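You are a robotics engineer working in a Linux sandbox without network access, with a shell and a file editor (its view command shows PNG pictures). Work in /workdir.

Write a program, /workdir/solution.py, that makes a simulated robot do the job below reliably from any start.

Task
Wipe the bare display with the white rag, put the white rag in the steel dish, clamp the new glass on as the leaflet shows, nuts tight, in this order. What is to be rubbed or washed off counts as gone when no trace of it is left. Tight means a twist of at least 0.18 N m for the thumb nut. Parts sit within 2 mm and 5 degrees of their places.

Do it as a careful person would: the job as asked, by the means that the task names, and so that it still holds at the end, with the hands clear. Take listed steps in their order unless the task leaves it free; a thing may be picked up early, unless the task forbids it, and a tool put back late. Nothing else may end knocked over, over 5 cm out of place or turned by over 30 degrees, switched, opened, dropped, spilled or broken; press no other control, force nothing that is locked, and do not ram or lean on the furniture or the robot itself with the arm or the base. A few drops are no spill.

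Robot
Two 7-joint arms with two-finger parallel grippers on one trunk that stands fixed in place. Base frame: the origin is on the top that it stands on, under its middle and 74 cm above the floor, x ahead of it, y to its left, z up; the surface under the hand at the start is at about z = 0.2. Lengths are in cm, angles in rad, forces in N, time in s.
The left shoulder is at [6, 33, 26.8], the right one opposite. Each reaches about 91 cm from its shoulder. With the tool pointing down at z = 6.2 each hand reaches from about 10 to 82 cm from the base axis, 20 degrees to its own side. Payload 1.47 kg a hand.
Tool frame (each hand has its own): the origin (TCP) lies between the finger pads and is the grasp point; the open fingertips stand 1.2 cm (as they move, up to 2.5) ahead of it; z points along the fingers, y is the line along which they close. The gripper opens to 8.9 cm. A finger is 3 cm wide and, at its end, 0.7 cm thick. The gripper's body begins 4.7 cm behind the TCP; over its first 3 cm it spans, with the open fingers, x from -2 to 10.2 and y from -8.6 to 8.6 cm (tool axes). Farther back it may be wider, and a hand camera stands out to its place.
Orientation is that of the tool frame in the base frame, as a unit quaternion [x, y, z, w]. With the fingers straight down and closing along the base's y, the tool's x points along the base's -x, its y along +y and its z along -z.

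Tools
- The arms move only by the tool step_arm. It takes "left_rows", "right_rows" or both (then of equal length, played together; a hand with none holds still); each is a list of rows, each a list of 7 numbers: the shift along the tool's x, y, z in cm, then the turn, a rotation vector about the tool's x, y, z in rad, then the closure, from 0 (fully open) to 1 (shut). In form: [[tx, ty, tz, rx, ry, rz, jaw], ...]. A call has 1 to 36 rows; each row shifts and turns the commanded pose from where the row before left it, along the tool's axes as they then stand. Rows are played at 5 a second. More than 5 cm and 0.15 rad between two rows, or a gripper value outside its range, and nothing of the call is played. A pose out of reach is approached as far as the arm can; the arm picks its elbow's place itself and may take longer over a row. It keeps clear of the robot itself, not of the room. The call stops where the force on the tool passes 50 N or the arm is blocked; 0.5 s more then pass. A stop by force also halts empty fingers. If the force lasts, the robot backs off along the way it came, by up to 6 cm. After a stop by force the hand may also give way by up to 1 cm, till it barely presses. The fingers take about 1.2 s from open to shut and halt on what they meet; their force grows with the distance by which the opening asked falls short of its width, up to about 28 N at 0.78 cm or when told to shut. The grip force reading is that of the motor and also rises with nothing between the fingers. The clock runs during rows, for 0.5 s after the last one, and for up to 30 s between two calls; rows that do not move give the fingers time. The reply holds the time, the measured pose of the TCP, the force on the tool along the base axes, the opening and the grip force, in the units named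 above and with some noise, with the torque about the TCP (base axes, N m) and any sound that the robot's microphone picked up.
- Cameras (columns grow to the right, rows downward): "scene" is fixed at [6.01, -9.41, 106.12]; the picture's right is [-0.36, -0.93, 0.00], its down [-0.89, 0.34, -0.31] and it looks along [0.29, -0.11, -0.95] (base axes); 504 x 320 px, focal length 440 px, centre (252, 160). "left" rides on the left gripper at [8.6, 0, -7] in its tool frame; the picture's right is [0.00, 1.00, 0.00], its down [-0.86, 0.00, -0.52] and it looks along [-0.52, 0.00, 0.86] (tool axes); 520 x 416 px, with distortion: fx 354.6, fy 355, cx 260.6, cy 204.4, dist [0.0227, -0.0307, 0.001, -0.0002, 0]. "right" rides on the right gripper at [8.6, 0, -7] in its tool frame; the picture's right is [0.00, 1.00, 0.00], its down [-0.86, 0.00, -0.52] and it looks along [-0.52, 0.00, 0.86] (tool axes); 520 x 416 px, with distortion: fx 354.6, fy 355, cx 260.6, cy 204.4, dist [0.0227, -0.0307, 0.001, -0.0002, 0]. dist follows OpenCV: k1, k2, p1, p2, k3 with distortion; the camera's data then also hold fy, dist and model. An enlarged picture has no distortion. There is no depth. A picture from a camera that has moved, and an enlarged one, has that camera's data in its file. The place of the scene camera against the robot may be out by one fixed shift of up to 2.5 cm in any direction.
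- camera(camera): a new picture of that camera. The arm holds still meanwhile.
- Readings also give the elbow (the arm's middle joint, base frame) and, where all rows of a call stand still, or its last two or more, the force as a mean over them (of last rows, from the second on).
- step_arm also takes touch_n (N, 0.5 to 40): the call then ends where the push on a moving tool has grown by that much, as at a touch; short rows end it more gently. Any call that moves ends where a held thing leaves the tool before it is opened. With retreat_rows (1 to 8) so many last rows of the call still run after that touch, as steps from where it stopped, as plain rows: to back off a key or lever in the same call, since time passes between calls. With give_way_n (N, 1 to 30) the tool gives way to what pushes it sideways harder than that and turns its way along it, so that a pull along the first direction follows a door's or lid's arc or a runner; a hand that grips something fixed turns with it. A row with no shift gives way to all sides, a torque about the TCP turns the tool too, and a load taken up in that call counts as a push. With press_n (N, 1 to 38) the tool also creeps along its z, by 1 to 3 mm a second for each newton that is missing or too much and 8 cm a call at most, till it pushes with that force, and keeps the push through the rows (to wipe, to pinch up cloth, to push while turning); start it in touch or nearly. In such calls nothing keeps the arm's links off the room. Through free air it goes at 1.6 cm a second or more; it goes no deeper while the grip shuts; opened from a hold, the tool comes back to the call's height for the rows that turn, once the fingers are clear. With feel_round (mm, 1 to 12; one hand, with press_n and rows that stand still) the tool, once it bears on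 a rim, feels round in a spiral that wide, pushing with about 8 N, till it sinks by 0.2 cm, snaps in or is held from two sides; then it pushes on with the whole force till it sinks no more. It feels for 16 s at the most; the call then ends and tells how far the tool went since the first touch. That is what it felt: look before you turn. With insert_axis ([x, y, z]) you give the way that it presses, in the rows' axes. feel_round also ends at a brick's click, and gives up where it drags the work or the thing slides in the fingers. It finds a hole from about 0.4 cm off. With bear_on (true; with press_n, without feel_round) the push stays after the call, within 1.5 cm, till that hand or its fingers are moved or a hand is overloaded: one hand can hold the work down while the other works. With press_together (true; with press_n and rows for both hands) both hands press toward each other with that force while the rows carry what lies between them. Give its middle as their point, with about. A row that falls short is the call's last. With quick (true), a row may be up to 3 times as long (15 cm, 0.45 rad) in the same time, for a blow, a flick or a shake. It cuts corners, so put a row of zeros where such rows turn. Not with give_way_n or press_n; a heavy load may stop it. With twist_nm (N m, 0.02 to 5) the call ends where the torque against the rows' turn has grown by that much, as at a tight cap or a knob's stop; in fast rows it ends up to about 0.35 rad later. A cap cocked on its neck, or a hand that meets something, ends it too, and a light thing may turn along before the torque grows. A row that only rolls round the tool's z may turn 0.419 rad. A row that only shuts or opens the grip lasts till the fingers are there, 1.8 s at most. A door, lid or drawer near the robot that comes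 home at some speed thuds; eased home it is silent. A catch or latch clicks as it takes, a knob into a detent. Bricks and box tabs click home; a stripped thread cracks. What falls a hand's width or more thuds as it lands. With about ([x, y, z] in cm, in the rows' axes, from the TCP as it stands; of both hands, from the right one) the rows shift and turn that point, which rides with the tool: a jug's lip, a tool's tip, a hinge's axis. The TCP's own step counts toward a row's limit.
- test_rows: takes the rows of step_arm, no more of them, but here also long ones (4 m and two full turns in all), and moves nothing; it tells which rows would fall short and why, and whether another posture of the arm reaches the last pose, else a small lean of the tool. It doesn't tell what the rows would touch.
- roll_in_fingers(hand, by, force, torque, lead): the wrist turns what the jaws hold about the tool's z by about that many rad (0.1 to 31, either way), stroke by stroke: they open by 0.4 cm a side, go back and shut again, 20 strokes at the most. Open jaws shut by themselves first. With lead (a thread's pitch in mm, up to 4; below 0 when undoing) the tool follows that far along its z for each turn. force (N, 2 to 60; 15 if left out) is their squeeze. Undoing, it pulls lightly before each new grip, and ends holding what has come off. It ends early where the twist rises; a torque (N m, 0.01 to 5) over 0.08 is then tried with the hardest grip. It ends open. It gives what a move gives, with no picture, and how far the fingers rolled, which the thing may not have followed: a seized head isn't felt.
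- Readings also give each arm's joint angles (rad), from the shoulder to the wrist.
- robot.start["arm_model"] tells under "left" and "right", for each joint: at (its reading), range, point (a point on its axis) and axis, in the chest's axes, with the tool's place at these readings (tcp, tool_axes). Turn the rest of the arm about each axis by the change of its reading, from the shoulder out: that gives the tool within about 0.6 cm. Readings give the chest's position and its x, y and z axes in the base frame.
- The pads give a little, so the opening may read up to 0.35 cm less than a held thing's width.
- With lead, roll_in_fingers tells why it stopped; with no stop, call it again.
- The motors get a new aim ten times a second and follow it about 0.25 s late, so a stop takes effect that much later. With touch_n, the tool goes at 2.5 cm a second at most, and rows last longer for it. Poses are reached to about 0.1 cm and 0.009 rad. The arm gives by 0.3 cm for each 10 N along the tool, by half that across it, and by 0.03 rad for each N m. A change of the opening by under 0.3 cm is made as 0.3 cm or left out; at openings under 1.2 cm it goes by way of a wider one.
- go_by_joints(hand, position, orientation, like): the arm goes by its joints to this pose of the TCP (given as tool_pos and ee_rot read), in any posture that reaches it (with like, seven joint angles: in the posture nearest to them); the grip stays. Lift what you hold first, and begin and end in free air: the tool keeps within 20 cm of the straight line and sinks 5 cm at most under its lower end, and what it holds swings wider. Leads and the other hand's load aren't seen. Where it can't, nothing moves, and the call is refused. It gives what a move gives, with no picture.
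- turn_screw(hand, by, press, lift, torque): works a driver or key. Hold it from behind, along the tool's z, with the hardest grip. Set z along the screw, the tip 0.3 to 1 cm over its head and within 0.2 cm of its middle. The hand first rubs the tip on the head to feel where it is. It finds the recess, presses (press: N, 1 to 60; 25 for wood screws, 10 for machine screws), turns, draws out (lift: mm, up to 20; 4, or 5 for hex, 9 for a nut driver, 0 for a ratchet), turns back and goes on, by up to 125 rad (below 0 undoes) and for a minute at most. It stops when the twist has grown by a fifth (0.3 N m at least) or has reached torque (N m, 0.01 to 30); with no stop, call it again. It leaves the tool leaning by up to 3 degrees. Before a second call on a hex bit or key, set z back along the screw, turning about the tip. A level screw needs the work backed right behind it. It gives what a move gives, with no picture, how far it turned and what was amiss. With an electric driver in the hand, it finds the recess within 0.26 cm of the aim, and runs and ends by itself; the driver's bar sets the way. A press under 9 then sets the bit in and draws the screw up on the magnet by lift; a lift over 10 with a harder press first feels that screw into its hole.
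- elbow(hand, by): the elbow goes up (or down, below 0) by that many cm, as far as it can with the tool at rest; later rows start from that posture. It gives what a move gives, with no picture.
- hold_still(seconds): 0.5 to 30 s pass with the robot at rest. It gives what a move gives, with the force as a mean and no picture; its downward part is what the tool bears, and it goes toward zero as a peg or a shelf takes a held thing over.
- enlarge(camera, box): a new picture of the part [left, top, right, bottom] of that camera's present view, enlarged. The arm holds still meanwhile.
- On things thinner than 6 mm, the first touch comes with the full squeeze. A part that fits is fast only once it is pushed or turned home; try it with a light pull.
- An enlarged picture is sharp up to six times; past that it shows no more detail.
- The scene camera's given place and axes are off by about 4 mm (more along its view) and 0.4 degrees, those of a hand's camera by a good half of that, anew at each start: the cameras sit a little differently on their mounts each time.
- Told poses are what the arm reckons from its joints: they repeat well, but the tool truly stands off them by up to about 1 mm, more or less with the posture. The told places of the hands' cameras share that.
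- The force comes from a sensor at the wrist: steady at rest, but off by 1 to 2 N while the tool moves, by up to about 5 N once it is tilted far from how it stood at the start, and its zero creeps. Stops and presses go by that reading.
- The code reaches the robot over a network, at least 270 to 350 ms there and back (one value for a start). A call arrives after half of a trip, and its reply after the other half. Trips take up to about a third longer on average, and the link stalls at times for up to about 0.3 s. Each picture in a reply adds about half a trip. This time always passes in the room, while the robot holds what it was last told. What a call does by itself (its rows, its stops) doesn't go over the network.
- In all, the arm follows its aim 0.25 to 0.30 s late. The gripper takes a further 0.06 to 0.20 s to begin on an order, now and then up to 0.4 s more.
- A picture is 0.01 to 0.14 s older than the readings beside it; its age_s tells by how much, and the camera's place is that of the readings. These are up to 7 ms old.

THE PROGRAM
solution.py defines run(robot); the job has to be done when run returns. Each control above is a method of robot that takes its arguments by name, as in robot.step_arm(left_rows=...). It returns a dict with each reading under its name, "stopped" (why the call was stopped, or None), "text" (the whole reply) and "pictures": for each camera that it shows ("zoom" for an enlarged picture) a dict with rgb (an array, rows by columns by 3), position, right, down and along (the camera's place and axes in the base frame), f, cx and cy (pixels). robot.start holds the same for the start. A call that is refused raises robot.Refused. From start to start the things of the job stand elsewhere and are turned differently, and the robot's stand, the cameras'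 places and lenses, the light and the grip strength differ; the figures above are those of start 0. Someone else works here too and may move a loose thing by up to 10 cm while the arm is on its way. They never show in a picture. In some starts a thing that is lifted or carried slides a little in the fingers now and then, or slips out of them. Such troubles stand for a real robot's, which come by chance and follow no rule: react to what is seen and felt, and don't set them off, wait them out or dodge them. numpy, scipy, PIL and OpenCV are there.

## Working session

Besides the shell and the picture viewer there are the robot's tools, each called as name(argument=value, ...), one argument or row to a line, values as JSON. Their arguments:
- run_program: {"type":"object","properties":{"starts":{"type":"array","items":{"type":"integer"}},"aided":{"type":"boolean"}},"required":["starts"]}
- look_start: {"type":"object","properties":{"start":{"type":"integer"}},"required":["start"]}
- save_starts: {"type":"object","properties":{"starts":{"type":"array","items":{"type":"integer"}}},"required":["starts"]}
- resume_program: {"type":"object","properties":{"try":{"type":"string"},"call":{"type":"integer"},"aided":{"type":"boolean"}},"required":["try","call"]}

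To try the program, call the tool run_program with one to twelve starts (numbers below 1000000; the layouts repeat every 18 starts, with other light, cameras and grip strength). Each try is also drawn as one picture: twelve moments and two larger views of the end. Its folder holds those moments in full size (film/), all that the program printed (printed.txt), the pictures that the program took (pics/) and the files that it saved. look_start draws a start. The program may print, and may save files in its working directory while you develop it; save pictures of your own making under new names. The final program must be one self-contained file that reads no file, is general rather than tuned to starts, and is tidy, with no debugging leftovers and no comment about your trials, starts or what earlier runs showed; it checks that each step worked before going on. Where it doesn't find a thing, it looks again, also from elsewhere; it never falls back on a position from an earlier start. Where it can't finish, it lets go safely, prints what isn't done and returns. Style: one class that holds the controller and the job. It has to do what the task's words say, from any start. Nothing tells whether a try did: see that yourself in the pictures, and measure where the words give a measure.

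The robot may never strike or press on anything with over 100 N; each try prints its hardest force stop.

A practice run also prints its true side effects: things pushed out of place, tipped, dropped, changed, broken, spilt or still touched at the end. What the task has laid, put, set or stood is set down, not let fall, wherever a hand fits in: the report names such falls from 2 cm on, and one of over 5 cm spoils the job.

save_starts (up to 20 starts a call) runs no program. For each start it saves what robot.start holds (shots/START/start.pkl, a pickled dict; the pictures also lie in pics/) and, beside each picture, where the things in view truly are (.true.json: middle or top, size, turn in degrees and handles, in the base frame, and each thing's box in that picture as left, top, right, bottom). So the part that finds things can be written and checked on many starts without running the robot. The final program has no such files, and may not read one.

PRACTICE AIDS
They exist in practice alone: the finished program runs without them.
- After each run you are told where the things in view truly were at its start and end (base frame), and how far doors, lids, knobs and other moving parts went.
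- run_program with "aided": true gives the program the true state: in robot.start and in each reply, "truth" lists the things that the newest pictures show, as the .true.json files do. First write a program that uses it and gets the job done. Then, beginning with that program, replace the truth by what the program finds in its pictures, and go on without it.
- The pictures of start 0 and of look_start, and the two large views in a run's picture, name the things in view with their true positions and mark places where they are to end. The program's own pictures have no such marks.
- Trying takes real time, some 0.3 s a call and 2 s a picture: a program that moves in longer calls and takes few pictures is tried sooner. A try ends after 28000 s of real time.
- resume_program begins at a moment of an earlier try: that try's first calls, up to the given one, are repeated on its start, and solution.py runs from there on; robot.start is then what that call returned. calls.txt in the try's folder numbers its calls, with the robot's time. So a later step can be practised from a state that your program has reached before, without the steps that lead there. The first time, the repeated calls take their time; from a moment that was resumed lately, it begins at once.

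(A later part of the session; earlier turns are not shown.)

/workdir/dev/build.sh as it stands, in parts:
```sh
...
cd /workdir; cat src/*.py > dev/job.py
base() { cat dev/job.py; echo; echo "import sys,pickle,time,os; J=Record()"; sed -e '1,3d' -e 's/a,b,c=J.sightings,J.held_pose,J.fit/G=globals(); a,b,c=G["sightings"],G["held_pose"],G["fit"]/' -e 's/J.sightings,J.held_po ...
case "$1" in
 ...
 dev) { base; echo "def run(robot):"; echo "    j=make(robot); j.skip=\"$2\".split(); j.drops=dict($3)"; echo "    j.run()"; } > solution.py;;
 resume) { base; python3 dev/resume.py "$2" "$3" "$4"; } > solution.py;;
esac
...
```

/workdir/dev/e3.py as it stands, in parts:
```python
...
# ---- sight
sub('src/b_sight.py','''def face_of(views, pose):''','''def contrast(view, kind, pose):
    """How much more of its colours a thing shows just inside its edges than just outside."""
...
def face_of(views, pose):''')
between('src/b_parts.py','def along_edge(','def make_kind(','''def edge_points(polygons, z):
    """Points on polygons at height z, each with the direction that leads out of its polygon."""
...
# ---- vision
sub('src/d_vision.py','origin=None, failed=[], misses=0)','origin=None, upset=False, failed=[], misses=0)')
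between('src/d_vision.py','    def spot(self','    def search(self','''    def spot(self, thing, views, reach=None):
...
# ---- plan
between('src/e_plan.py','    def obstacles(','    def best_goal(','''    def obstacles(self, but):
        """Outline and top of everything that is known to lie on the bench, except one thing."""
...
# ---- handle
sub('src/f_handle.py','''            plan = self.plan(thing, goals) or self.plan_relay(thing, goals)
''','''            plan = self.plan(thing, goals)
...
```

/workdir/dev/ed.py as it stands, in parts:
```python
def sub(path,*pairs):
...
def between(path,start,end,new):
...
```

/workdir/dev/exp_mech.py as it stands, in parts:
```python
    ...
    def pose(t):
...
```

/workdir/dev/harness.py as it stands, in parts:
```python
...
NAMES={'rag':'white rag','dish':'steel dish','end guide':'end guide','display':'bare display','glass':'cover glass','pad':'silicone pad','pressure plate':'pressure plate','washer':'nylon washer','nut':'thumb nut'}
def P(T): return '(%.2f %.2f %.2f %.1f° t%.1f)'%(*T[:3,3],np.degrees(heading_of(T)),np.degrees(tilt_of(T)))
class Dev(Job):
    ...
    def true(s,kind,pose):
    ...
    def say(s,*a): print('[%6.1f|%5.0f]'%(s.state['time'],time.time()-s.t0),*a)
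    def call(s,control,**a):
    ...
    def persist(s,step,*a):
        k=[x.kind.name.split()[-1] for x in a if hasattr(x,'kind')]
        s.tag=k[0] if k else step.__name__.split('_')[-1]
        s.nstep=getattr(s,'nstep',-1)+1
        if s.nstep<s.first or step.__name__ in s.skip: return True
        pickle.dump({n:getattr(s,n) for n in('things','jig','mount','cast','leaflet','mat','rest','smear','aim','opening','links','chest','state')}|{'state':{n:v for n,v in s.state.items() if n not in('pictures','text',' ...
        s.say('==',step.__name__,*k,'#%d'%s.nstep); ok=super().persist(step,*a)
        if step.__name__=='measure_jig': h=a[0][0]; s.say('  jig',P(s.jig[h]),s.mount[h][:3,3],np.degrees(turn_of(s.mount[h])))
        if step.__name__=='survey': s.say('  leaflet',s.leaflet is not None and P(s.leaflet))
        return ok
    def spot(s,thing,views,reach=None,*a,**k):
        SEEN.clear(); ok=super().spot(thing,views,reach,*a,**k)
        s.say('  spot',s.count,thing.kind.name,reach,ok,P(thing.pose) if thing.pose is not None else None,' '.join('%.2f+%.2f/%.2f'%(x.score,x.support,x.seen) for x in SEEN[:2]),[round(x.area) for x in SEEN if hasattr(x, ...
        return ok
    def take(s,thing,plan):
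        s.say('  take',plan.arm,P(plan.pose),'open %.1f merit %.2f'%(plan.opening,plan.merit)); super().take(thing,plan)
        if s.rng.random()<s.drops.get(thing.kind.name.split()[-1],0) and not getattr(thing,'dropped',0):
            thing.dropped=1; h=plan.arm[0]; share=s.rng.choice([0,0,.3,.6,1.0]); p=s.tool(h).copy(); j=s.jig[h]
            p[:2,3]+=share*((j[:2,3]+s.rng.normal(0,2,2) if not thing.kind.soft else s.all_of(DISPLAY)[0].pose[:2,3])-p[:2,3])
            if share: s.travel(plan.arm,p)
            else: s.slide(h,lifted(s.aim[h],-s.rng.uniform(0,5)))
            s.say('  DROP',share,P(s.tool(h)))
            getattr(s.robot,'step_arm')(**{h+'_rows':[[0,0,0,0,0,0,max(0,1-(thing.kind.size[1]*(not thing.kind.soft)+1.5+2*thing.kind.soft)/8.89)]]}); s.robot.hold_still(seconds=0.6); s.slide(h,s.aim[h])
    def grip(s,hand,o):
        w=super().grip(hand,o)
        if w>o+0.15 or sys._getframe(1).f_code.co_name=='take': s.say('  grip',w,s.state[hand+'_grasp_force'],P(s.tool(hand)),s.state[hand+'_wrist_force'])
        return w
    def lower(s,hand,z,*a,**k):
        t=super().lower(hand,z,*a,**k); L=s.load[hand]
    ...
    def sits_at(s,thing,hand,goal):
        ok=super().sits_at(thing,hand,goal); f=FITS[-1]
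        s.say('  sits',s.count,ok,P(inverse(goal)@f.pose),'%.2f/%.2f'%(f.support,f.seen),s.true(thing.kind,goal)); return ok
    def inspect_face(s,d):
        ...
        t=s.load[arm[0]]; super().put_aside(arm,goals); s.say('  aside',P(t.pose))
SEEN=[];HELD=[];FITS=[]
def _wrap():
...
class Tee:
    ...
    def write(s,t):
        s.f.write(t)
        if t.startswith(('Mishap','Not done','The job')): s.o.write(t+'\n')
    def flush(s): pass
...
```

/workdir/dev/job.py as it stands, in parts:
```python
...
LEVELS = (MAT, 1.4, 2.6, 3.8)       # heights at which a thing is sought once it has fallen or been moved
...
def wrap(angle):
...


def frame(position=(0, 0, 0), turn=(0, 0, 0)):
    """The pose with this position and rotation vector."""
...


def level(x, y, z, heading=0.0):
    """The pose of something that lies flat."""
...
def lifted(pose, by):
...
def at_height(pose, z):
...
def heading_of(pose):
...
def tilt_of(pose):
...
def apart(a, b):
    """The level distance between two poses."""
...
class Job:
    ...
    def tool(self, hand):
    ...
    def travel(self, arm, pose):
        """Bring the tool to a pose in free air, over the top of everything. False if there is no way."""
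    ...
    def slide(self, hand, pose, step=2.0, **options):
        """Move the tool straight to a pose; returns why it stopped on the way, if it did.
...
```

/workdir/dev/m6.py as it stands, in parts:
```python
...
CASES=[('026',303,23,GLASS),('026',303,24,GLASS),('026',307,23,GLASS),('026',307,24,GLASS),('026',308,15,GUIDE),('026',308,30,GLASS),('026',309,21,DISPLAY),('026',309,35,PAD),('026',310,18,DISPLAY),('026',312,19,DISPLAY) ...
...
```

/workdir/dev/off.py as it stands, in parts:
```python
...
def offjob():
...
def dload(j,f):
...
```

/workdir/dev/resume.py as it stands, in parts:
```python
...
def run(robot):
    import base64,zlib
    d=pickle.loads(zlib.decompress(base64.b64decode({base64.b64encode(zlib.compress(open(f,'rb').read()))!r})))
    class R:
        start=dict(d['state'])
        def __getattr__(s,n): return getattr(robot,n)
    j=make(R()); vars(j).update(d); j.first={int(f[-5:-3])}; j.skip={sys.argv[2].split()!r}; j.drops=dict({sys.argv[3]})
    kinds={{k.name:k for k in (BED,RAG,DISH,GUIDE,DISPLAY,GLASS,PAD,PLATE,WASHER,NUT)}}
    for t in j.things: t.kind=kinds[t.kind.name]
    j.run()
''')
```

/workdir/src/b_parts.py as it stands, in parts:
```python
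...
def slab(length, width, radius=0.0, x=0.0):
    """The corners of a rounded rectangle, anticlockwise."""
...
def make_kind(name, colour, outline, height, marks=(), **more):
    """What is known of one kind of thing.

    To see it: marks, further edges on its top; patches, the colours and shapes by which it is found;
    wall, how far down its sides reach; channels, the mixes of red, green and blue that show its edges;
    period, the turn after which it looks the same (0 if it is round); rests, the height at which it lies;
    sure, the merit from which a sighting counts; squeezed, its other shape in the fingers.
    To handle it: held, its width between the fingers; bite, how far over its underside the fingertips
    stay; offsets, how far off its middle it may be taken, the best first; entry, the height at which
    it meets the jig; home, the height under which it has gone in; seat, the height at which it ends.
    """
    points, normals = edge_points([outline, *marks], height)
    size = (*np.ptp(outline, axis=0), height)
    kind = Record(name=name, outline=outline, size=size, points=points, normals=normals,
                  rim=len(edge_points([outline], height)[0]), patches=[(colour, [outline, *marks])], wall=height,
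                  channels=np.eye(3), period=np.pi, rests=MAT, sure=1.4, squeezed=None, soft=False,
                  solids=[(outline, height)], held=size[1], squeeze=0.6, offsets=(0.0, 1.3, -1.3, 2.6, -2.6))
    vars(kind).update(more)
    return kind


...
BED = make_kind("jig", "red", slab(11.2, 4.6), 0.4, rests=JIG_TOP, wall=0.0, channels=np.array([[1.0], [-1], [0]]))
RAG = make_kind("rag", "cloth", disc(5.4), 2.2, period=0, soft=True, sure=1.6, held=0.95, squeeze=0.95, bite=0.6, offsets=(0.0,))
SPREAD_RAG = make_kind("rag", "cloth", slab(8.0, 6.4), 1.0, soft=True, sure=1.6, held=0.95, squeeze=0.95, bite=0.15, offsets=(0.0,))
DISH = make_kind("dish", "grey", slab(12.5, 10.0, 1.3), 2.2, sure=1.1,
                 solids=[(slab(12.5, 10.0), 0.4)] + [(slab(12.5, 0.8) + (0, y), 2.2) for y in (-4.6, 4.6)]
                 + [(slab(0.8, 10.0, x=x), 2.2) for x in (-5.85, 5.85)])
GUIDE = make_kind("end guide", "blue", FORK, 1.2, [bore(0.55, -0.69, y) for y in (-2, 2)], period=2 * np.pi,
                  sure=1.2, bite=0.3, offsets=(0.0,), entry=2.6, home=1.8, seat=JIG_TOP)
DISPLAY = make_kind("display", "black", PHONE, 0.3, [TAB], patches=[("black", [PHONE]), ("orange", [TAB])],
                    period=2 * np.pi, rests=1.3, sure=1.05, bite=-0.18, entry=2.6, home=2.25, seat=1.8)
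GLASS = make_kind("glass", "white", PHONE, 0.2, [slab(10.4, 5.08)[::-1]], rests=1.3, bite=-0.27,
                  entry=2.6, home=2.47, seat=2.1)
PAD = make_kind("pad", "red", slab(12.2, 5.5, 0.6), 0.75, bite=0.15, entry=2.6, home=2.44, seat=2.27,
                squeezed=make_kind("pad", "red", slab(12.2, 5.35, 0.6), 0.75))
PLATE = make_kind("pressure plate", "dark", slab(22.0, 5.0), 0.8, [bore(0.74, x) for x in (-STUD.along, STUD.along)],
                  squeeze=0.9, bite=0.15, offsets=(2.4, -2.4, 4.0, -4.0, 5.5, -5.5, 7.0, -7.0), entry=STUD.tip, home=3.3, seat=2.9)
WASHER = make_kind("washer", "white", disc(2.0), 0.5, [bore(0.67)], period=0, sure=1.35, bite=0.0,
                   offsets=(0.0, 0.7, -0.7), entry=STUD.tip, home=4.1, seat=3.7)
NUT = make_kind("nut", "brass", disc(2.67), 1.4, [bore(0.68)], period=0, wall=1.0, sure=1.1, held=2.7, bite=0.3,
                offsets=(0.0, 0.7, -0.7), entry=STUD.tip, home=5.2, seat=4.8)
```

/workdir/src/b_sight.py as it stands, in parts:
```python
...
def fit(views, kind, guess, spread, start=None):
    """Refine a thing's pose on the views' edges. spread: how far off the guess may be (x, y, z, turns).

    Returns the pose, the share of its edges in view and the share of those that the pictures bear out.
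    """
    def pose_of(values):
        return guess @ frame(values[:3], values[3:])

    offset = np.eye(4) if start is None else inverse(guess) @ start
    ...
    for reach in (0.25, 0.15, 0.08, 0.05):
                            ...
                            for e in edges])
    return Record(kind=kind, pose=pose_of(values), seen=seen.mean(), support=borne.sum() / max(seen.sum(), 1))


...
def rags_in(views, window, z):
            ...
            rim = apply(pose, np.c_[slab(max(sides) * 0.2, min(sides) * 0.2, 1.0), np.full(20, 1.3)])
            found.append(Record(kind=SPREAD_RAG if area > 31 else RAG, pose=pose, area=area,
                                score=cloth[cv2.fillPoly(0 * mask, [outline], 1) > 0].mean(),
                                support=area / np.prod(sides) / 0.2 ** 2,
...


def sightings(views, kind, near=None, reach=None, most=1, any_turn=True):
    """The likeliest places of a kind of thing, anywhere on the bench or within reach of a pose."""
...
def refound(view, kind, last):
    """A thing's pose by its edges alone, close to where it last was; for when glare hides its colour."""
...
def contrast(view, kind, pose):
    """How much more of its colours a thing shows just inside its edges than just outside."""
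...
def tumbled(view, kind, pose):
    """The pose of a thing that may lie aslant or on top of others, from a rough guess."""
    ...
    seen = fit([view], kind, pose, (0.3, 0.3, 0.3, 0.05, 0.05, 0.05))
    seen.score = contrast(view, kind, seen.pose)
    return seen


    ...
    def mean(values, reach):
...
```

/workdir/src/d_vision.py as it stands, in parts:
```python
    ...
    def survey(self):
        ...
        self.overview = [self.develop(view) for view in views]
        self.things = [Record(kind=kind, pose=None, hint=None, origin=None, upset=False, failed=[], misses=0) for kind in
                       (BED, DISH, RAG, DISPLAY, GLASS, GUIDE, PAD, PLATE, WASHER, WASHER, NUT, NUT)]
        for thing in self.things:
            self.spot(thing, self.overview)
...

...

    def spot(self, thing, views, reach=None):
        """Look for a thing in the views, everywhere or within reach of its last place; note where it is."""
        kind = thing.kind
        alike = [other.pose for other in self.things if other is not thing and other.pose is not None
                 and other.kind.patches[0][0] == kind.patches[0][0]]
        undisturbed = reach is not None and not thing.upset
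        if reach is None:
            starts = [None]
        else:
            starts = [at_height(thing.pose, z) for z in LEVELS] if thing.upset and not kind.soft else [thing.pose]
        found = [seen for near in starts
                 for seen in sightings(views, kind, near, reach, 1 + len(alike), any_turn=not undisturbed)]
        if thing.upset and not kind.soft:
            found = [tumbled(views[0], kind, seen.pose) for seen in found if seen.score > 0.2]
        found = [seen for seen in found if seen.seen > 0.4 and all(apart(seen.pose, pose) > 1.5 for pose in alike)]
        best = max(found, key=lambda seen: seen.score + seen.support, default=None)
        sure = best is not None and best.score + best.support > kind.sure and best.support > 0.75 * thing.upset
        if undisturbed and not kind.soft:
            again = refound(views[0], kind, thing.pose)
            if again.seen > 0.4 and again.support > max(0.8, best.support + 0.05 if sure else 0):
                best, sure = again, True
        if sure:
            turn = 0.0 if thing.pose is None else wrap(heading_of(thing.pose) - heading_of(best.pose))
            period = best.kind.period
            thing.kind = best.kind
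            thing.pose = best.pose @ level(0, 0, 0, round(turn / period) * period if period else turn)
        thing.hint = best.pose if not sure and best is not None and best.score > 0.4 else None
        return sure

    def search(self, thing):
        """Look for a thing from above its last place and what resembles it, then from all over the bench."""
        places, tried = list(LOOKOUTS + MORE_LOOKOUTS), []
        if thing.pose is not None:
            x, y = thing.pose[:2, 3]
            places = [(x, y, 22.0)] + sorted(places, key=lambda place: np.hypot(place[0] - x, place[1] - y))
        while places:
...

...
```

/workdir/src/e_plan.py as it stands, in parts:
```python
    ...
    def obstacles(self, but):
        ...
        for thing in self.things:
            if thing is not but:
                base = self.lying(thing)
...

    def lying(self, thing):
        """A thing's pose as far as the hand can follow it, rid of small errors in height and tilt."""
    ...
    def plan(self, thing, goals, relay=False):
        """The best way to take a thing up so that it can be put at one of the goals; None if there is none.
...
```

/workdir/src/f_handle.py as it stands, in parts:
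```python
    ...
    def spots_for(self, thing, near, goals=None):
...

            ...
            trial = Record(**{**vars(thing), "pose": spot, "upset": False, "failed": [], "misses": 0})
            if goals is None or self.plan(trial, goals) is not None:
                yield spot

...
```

```bash
cd /workdir && for f in runs/02[1246]_*/log.txt; do awk -v f=$(basename $(dirname $f)) '/take \(/{t=$0; d=0} /DROP/{d=1} /LOST/{ if(!d){print f; print "   " substr(t,1,110); print "   " substr($0,1,200)} }' $f; done; cat dev/m6.py
```

```text
021_start1
   [ 312.6|  722]   take ('right', 'folded') (29.17 14.95 3.36 -7.1° t0.0) open 7.1 merit 4.20
   [ 324.9|  737]    LOST in go_by_joints stopped (right hand): the held thing left the tool; the commanded pose is now the measured one [[27.99, 47.92, 22.02], [30.19, 13.87, 10.12]] [5.97, 5.05]
024_start134
   [ 389.2| 1080]   take ('right', 'folded') (38.03 -61.04 2.77 -150.0° t0.0) open 3.4 merit 4.19
   [ 405.5| 1101]    LOST in go_by_joints stopped (right hand): the held thing left the tool; the commanded pose is now the measured one [[28.01, 48.01, 22.07], [38.12, -45.76, 11.21]] [5.99, 1.4]
024_start141
   [ 244.1|  854]   take ('right', 'folded') (26.65 -0.65 3.26 -13.2° t0.0) open 7.1 merit 4.15
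   [ 256.3|  870]    LOST in go_by_joints stopped (right hand): the held thing left the tool; the commanded pose is now the measured one [[28.03, 47.89, 22.04], [28.16, -19.78, 9.9]] [6.05, 5.09]
024_start159
   [ 424.5| 1133]   take ('right', 'folded') (28.03 -65.06 2.74 -165.0° t0.0) open 3.4 merit 4.20
   [ 437.6| 1148]    LOST in step_arm stopped in row 4 (right hand): the held thing left the tool; the commanded pose is now the measured one [[28.02, 47.97, 21.97], [28.09, -65.12, 9.78]] [5.97, 0.0]
026_start305
   [ 116.9|  187]   take ('right', 'folded') (41.58 -39.21 2.39 143.6° t0.0) open 8.2 merit 4.17
   [ 128.4|  202]    LOST in step_arm stopped in row 4 (right hand): the held thing left the tool; the commanded pose is now the measured one [[28.06, 47.95, 22.05], [41.56, -39.18, 9.81]] [8.88, 6.21]
026_start306
   [ 383.8|  612]   take ('right', 'folded') (42.76 9.27 2.98 -180.0° t0.0) open 4.1 merit 4.20
   [ 398.9|  631]    LOST in go_by_joints stopped (right hand): the held thing left the tool; the commanded pose is now the measured one [[28.0, 47.98, 22.02], [41.27, 0.8, 14.06]] [8.87, 2.07]
026_start311
   [ 209.6|  328]   take ('right', 'folded') (26.39 -1.17 3.17 -23.5° t0.0) open 7.1 merit 4.19
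   [ 220.5|  340]    LOST in step_arm stopped in row 3 (right hand): the held thing left the tool; the commanded pose is now the measured one [[27.95, 47.94, 21.96], [26.36, -1.15, 7.07]] [8.88, 5.08]
026_start311
   [ 230.6|  354]   take ('right', 'folded') (26.38 -1.15 3.17 -23.5° t0.0) open 7.1 merit 4.20
   [ 240.7|  363]    LOST in step_arm stopped in row 3 (right hand): the held thing left the tool; the commanded pose is now the measured one [[27.95, 47.94, 21.96], [26.34, -1.18, 7.07]] [8.88, 5.08]
026_start311
   [ 250.5|  376]   take ('right', 'folded') (26.40 -1.11 3.17 -23.4° t0.0) open 7.1 merit 4.20
   [ 260.4|  385]    LOST in step_arm stopped in row 3 (right hand): the held thing left the tool; the commanded pose is now the measured one [[27.94, 47.94, 21.96], [26.39, -1.13, 7.02]] [8.88, 5.08]
026_start311
   [ 270.4|  400]   take ('right', 'folded') (26.41 -1.08 3.17 -23.4° t0.0) open 7.1 merit 4.20
   [ 280.3|  410]    LOST in step_arm stopped in row 3 (right hand): the held thing left the tool; the commanded pose is now the measured one [[27.95, 47.94, 21.96], [26.37, -1.08, 6.7]] [8.88, 5.13]
026_start311
   [ 290.8|  425]   take ('right', 'folded') (26.41 -1.07 3.17 -23.3° t0.0) open 7.1 merit 4.20
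   [ 301.1|  435]    LOST in step_arm stopped in row 3 (right hand): the held thing left the tool; the commanded pose is now the measured one [[27.95, 47.94, 21.96], [26.42, -1.15, 7.04]] [8.88, 5.13]
026_start313
   [ 593.3|  924]   take ('right', 'folded') (13.17 -45.86 2.61 -89.4° t0.0) open 6.4 merit -0.68
   [ 604.3|  934]    LOST in step_arm stopped in row 4 (right hand): the held thing left the tool; the commanded pose is now the measured one [[27.98, 48.03, 21.99], [13.2, -45.94, 9.91]] [6.73, 4.37]
026_start313
   [ 610.3|  943]   take ('right', 'folded') (12.16 -45.38 2.61 -95.4° t0.0) open 6.4 merit -0.23
   [ 621.5|  952]    LOST in step_arm stopped in row 4 (right hand): the held thing left the tool; the commanded pose is now the measured one [[27.98, 48.03, 21.99], [12.17, -45.04, 9.86]] [6.73, 4.37]
026_start313
   [ 628.1|  961]   take ('right', 'folded') (11.19 -46.07 2.61 -101.7° t0.0) open 6.4 merit -0.11
   [ 639.3|  971]    LOST in step_arm stopped in row 4 (right hand): the force on the tool passed its limit at 50 N (the readings are from after the stop); the commanded pose is now the measured one [[27
026_start313
   [ 648.2|  982]   take ('right', 'folded') (10.30 -46.34 2.61 -105.1° t0.0) open 6.4 merit -0.14
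   [ 659.8|  993]    LOST in step_arm stopped in row 4 (right hand): the held thing left the tool; the commanded pose is now the measured one [[27.98, 48.03, 21.99], [10.41, -46.13, 9.84]] [6.73, 4.37]
026_start313
   [ 667.2| 1003]   take ('right', 'folded') (9.00 -46.60 2.61 -113.6° t0.0) open 6.4 merit -0.18
   [ 678.5| 1014]    LOST in step_arm stopped in row 4 (right hand): the held thing left the tool; the commanded pose is now the measured one [[27.98, 48.03, 21.99], [9.04, -46.44, 9.91]] [6.73, 4.37]
from off import *
import time
def tumbled(view, kind, pose):
    rng = np.random.default_rng(0)
    for scale in (1, 1, 0.8, 0.6, 0.45, 0.3, 0.2, 0.12):
        ray = apply(inverse(pose), view.camera[:3, 3]); ray/=np.linalg.norm(ray)
        steps = rng.normal(size=(300, 6)) * scale * (0.3, 0.3, 0.9, 0.16, 0.09, 0.06); steps[0]=0
        pose = best_of(view, kind, pose, [frame((x, y, 0) + d * ray, turn) for x, y, d, *turn in steps], 0.03+0.22 * scale)
    return fit([view], kind, pose, (0.3, 0.3, 0.3, 0.05, 0.05, 0.05))
j=offjob(); ims=[]
CASES=[('026',303,23,GLASS),('026',303,24,GLASS),('026',307,23,GLASS),('026',307,24,GLASS),('026',308,15,GUIDE),('026',308,30,GLASS),('026',309,21,DISPLAY),('026',309,35,PAD),('026',310,18,DISPLAY),('026',312,19,DISPLAY),('026',313,19,DISPLAY),('026',313,20,DISPLAY),('026',313,62,PLATE),('026',314,25,GLASS),('026',314,26,GLASS),('026',305,30,PAD),('026',305,31,PAD),('024',141,30,DISPLAY),('024',141,31,DISPLAY),('026',308,23,DISPLAY)]
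if __name__=='__main__':
  for b,run,n,kind in CASES:
    v=dload(j,glob.glob(f'/workdir/runs/{b}_start{run}/v{n:03d}_*')[0])
    t=[t for t in v.now if t['name']==NAMES[kind.name]]
    if not t: print(run,n,'no truth'); continue
    t=t[0]; near=level(*t['centre'][:2],0.2); t0=time.time(); out=[]
    for z in (0.2,1.4,2.6):
        s=sightings([v],kind,at_height(near,z),12.0)[0]; r=tumbled(v,kind,s.pose); r.score=s.score; r.first=s.support; out.append(r)
    r=max(out,key=lambda r:r.support)
    print(run,n,kind.name,' '.join('%.2f:%.2f>%.2f'%(o.score,o.first,o.support) for o in out),P(r.pose@frame((0,0,kind.size[2]/2))),'%.2f'%r.seen,t['centre'],t['yaw'],t['tilt'],'%.1fs'%(time.time()-t0))
    ims.append(cv2.resize(draw(v,kind,r.pose),None,fx=.7,fy=.7,interpolation=cv2.INTER_AREA))
  grid(ims,5)
```

```bash
cd /workdir && cat > dev/e4.py <<'E'
from ed import *
between('src/d_vision.py','    def spot(self','    def search(self','''    def spot(self, thing, views, reach=None):
        """Look for a thing in the views, everywhere or within reach of its last place; note where it is.

        One that has been upset may also lie aslant or on top of others.
        """
        kind = thing.kind
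        alike = [other.pose for other in self.things if other is not thing and other.pose is not None
                 and other.kind.patches[0][0] == kind.patches[0][0]]
        loose = thing.upset and not kind.soft
        if reach is None:
            starts = [None]
        else:
            starts = [at_height(thing.pose, z) for z in LEVELS] if loose else [thing.pose]
        found = [seen for near in starts for seen in
                 sightings(views, kind, near, reach, 1 + len(alike), any_turn=thing.upset or reach is None)]
        if loose:
            aslant = [tumbled(views[0], kind, seen.pose) for seen in found if seen.score > 0.2]
            found = [seen for seen in found if seen.pose[2, 3] < kind.rests + 0.4]
            found = [seen for seen in found + aslant if seen.support > kind.borne]
        found = [seen for seen in found if seen.seen > 0.4 and all(apart(seen.pose, pose) > 1.5 for pose in alike)]
        best = max(found, key=lambda seen: seen.score + seen.support - 0.12 * seen.aslant, default=None)
        sure = best is not None and best.score + best.support > kind.sure
        if reach is not None and not kind.soft:
            again = refound(views[0], kind, thing.pose)
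            if again.seen > 0.4 and again.support > max(0.8, best.support + 0.05 if sure else 0):
                best, sure, again.aslant = again, True, thing.upset
        if sure:
            turn = 0.0 if thing.pose is None else wrap(heading_of(thing.pose) - heading_of(best.pose))
            period = best.kind.period
            thing.kind, thing.upset = best.kind, best.aslant
            thing.pose = best.pose @ level(0, 0, 0, round(turn / period) * period if period else turn)
        thing.hint = best.pose if not sure and best is not None and best.score > 0.4 else None
        return sure

''')
sub('src/b_sight.py',
 "    return Record(kind=kind, pose=pose_of(values), seen=seen.mean(), support=borne.sum() / max(seen.sum(), 1))",
 "    return Record(kind=kind, pose=pose_of(values), seen=seen.mean(), support=borne.sum() / max(seen.sum(), 1),\n                  aslant=False)",
 "pose=pose, area=area,\n","pose=pose, area=area, aslant=False,\n",
 "    seen.score = contrast(view, kind, seen.pose)\n","    seen.score, seen.aslant = contrast(view, kind, seen.pose), True\n")
sub('src/b_parts.py',
 "sure=1.4, squeezed=None,","sure=1.4, borne=0.72, squeezed=None,",
 "2.2, sure=1.1,\n","2.2, sure=1.1, borne=0.45,\n",
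 "0.75, bite=0.15,","0.75, borne=0.6, bite=0.15,",
 "wall=1.0, sure=1.1,","wall=1.0, sure=1.1, borne=0.3,")
sub('src/d_vision.py',
 """        self.things = [Record(kind=kind, pose=None, hint=None, origin=None, upset=False, failed=[], misses=0) for kind in
                       (BED, DISH, RAG, DISPLAY, GLASS, GUIDE, PAD, PLATE, WASHER, WASHER, NUT, NUT)]
""","""        kinds = (BED, DISH, RAG, DISPLAY, GLASS, GUIDE, PAD, PLATE, WASHER, WASHER, NUT, NUT)
        self.things = [Record(number=number, kind=kind, pose=None, hint=None, origin=None, upset=False, failed=[],
                              misses=0) for number, kind in enumerate(kinds)]
""")
sub('src/e_plan.py',"            if thing is not but:","            if thing.number != but.number:")
sub('src/f_handle.py',"""            if goals is None or self.plan(trial, goals) is not None:
                yield spot""","""            onward = None if goals is None else self.plan(trial, goals)
            if goals is None or (onward is not None and onward.merit > 0):
                yield spot""")

# harness
sub('dev/harness.py',
 "if s.nstep<s.first or step.__name__ in s.skip: return True",
 "if s.nstep<s.first or step.__name__ in s.skip or (k and k[0] in s.skip): return True",
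 "s.say('==',step.__name__,*k,'#%d'%s.nstep); ok=super().persist(step,*a)",
 """s.say('==',step.__name__,*k,'#%d'%s.nstep); s.t1=s.state['time']; s.late=0; ok=super().persist(step,*a)
        if s.drops and not ok and s.nstep>2 and step.__name__ not in('recover','park'):
            print('Not done',step.__name__,*k); s.lenient=True; s.t1=s.state['time']; super().persist(s.recover); return True""",
 "    def take(s,thing,plan):\n","""    lenient=False
    def fetch(s,*a):
        if s.drops and s.state['time']-s.t1>s.cap: raise RuntimeError('time')
        return super().fetch(*a)
    cap=170
    def take(s,thing,plan):
""",
 "s.true(thing.kind,goal)); return ok","s.true(thing.kind,goal)); return ok or s.lenient or bool(set(s.skip)&set('display glass pad plate washer'.split()))",
 "if t.startswith(('Mishap','Not done','The job')):","if t.startswith(('Not done','The job')) or (t.startswith('Mishap') and not QUIET):",
 "SEEN=[];","QUIET=[];SEEN=[];",
 "'open %.1f merit %.2f'%(plan.opening,plan.merit))","'open %.1f merit %.2f'%(plan.opening,plan.merit),'off %.1f'%-plan.in_hand[0,3],'FEEL'*int(plan.feel),'RELAY'*plan.relay)",
 "thing.kind.name,reach,ok,P(","thing.kind.name,reach,ok,'U'*thing.upset,P(")
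between('dev/harness.py',"            if share: s.travel(plan.arm,p)","    def grip(s,hand,o)","""            if share: s.travel(plan.arm,p)
            else: s.slide(h,lifted(s.aim[h],-s.rng.uniform(0,3)))
            s.say('  DROP',share,P(s.tool(h))); QUIET.append(1)
            jaw=max(0,1-(thing.kind.size[1]*(not thing.kind.soft)+0.8+2*thing.kind.soft)/8.89); was=1-s.opening[h]/8.89
            way=j[:3,3]-s.tool(h)[:3,3]; way[2]=0; way=(way/np.linalg.norm(way))@s.tool(h)[:3,:3]*(s.rng.uniform(0.5,3) if 0<share<1 else 0)
            rows=[[*map(float,way),0,0,0,float(np.clip(x,0,1))] for x in (was,jaw,jaw,jaw)]
            s.robot.step_arm(**{h+'_rows':rows}); s.call('hold_still',seconds=0.6) if 0 else None
            s.state.update(s.robot.hold_still(seconds=0.6)); s.aim[h]=s.tool(h); s.slide(h,s.aim[h])
""")
sub('dev/resume.py',"    for t in j.things: t.kind=kinds[t.kind.name]\n","""    for n,t in enumerate(j.things):
        t.kind=kinds[t.kind.name]; t.number=n
        for k,v in dict(upset=False,failed=[],misses=0).items(): vars(t).setdefault(k,v)
""")
E
cd dev && python3 e4.py && cd .. && sh dev/build.sh dev && cat > dev/m7.py <<'E'
from off import *
from m6 import CASES
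import time
j=offjob(); j.mat=slab(200,200)
extra=[]
for f in sorted(glob.glob('/workdir/runs/024_start1[23]*/v*_fetch.pkl'))[::3]:
    tag=f.split('_')[-2]; k={'guide':GUIDE,'display':DISPLAY,'glass':GLASS,'pad':PAD,'plate':PLATE,'washer':WASHER,'nut':NUT}.get(tag)
    if k and not (k is DISPLAY and int(f.split('/v')[-1][:3])<20): extra.append(('024',int(f.split('start')[1][:3]),int(f.split('/v')[-1][:3]),k))
for b,run,n,kind in CASES+extra:
    v=dload(j,glob.glob(f'/workdir/runs/{b}_start{run}/v{n:03d}_*')[0])
    t=[t for t in v.now if t['name']==NAMES[kind.name]]
    if not t: print(run,n,'no truth'); continue
    t=min(t,key=lambda t:np.hypot(*(np.array(t['centre'][:2])-v.tool[:2,3]))); t0=time.time()
    th=Record(number=0,kind=kind,pose=level(t['centre'][0]+2,t['centre'][1]-1,0.2),upset=True); j.things=[th]
    ok=j.spot(th,[v],12.0); c=j.lying(th)@frame((0,0,kind.size[2]/2))
    print(run,n,kind.name,ok,'U'*th.upset,(c[:3,3]-t['centre']).round(2),'tilt %.0f/%s'%(np.degrees(tilt_of(c)),t['tilt']),'%.1fs'%(time.time()-t0))
E
cd dev && python3 m7.py
```

```text
303 23 glass False U [ 2.  -1.  -1.4] tilt 0/30 1.8s
303 24 glass True U [0.05 0.15 0.04] tilt 29/30 1.6s
307 23 glass True U [-0.07  0.12  0.02] tilt 13/14 1.7s
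307 24 glass True U [ 0.1  -0.07  0.03] tilt 13/14 1.7s
308 15 end guide True U [ 0.17 -0.   -0.15] tilt 6/8 1.5s
308 30 glass True  [0.07 0.03 0.  ] tilt 0/2 1.7s
309 21 display True U [ 0.09 -0.12 -0.05] tilt 0/0 4.5s
309 35 pad True U [ 0.06 -0.13  0.08] tilt 6/6 1.6s
310 18 display True  [ 0.08 -0.02 -0.05] tilt 0/0 4.5s
312 19 display True  [-0.31 -0.22 -0.05] tilt 0/0 4.4s
313 19 display True U [ 0.02 -0.    0.03] tilt 0/2 4.6s
313 20 display True U [ 0.01  0.01 -0.  ] tilt 0/2 4.4s
313 62 pressure plate True  [-0.05  0.03 -0.  ] tilt 0/4 3.9s
314 25 glass True U [ 0.09 -0.16  0.04] tilt 6/6 1.8s
314 26 glass True U [ 0.11 -0.14  0.05] tilt 6/6 1.8s
305 30 pad True U [-0.07  0.16 -0.08] tilt 29/30 1.7s
305 31 pad True U [-0.07  0.11 -0.06] tilt 29/30 1.7s
141 30 display True U [ 0.04  0.07 -0.05] tilt 10/9 4.4s
141 31 display True U [ 0.02  0.08 -0.08] tilt 10/9 4.5s
308 23 display True U [ 0.09 -0.02 -0.05] tilt 0/0 4.8s
128 35 glass True U [-0.06  0.07  0.  ] tilt 0/0 1.8s
128 47 washer True  [-0.1  -0.   -0.05] tilt 0/0 0.6s
128 59 nut True  [-0.12  0.05 -0.  ] tilt 0/0 0.6s
131 26 end guide True  [ 0.08 -0.16  0.  ] tilt 0/0 1.5s
131 38 pad True  [ 0.04 -0.15 -0.03] tilt 0/0 1.7s
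131 47 washer True  [ 0.07 -0.15  0.15] tilt 0/0 0.6s
131 50 washer True  [ 0.07 -0.08  0.15] tilt 0/0 0.6s
132 33 glass True  [ 0.   -0.02  0.  ] tilt 0/0 1.9s
132 45 washer True  [ 0.17 -0.01 -0.05] tilt 0/0 0.6s
132 57 nut True  [ 0.11  0.08 -0.  ] tilt 0/0 0.5s
133 25 end guide True  [-0.09 -0.02  0.  ] tilt 0/0 1.5s
133 37 pad True  [-0.08 -0.07 -0.03] tilt 0/0 1.8s
133 49 washer True  [-0.08 -0.07 -0.05] tilt 0/0 0.6s
134 29 display True  [ 0.06  0.05 -0.05] tilt 0/0 5.1s
134 41 pressure plate True  [0.06 0.03 0.  ] tilt 0/1 4.4s
134 48 washer True  [-5.5  -4.64 -0.05] tilt 0/0 0.7s
134 60 nut True  [ 0.04  0.08 -0.  ] tilt 0/0 0.7s
138 28 display True U [ 0.1   0.14 -0.05] tilt 0/0 5.5s
138 40 pressure plate True  [0.09 0.18 0.  ] tilt 0/0 4.8s
138 52 nut True  [0.04 0.12 0.1 ] tilt 0/8 0.7s
```

```bash
cd /workdir && sh dev/build.sh dev
```

```text
(no output)
```

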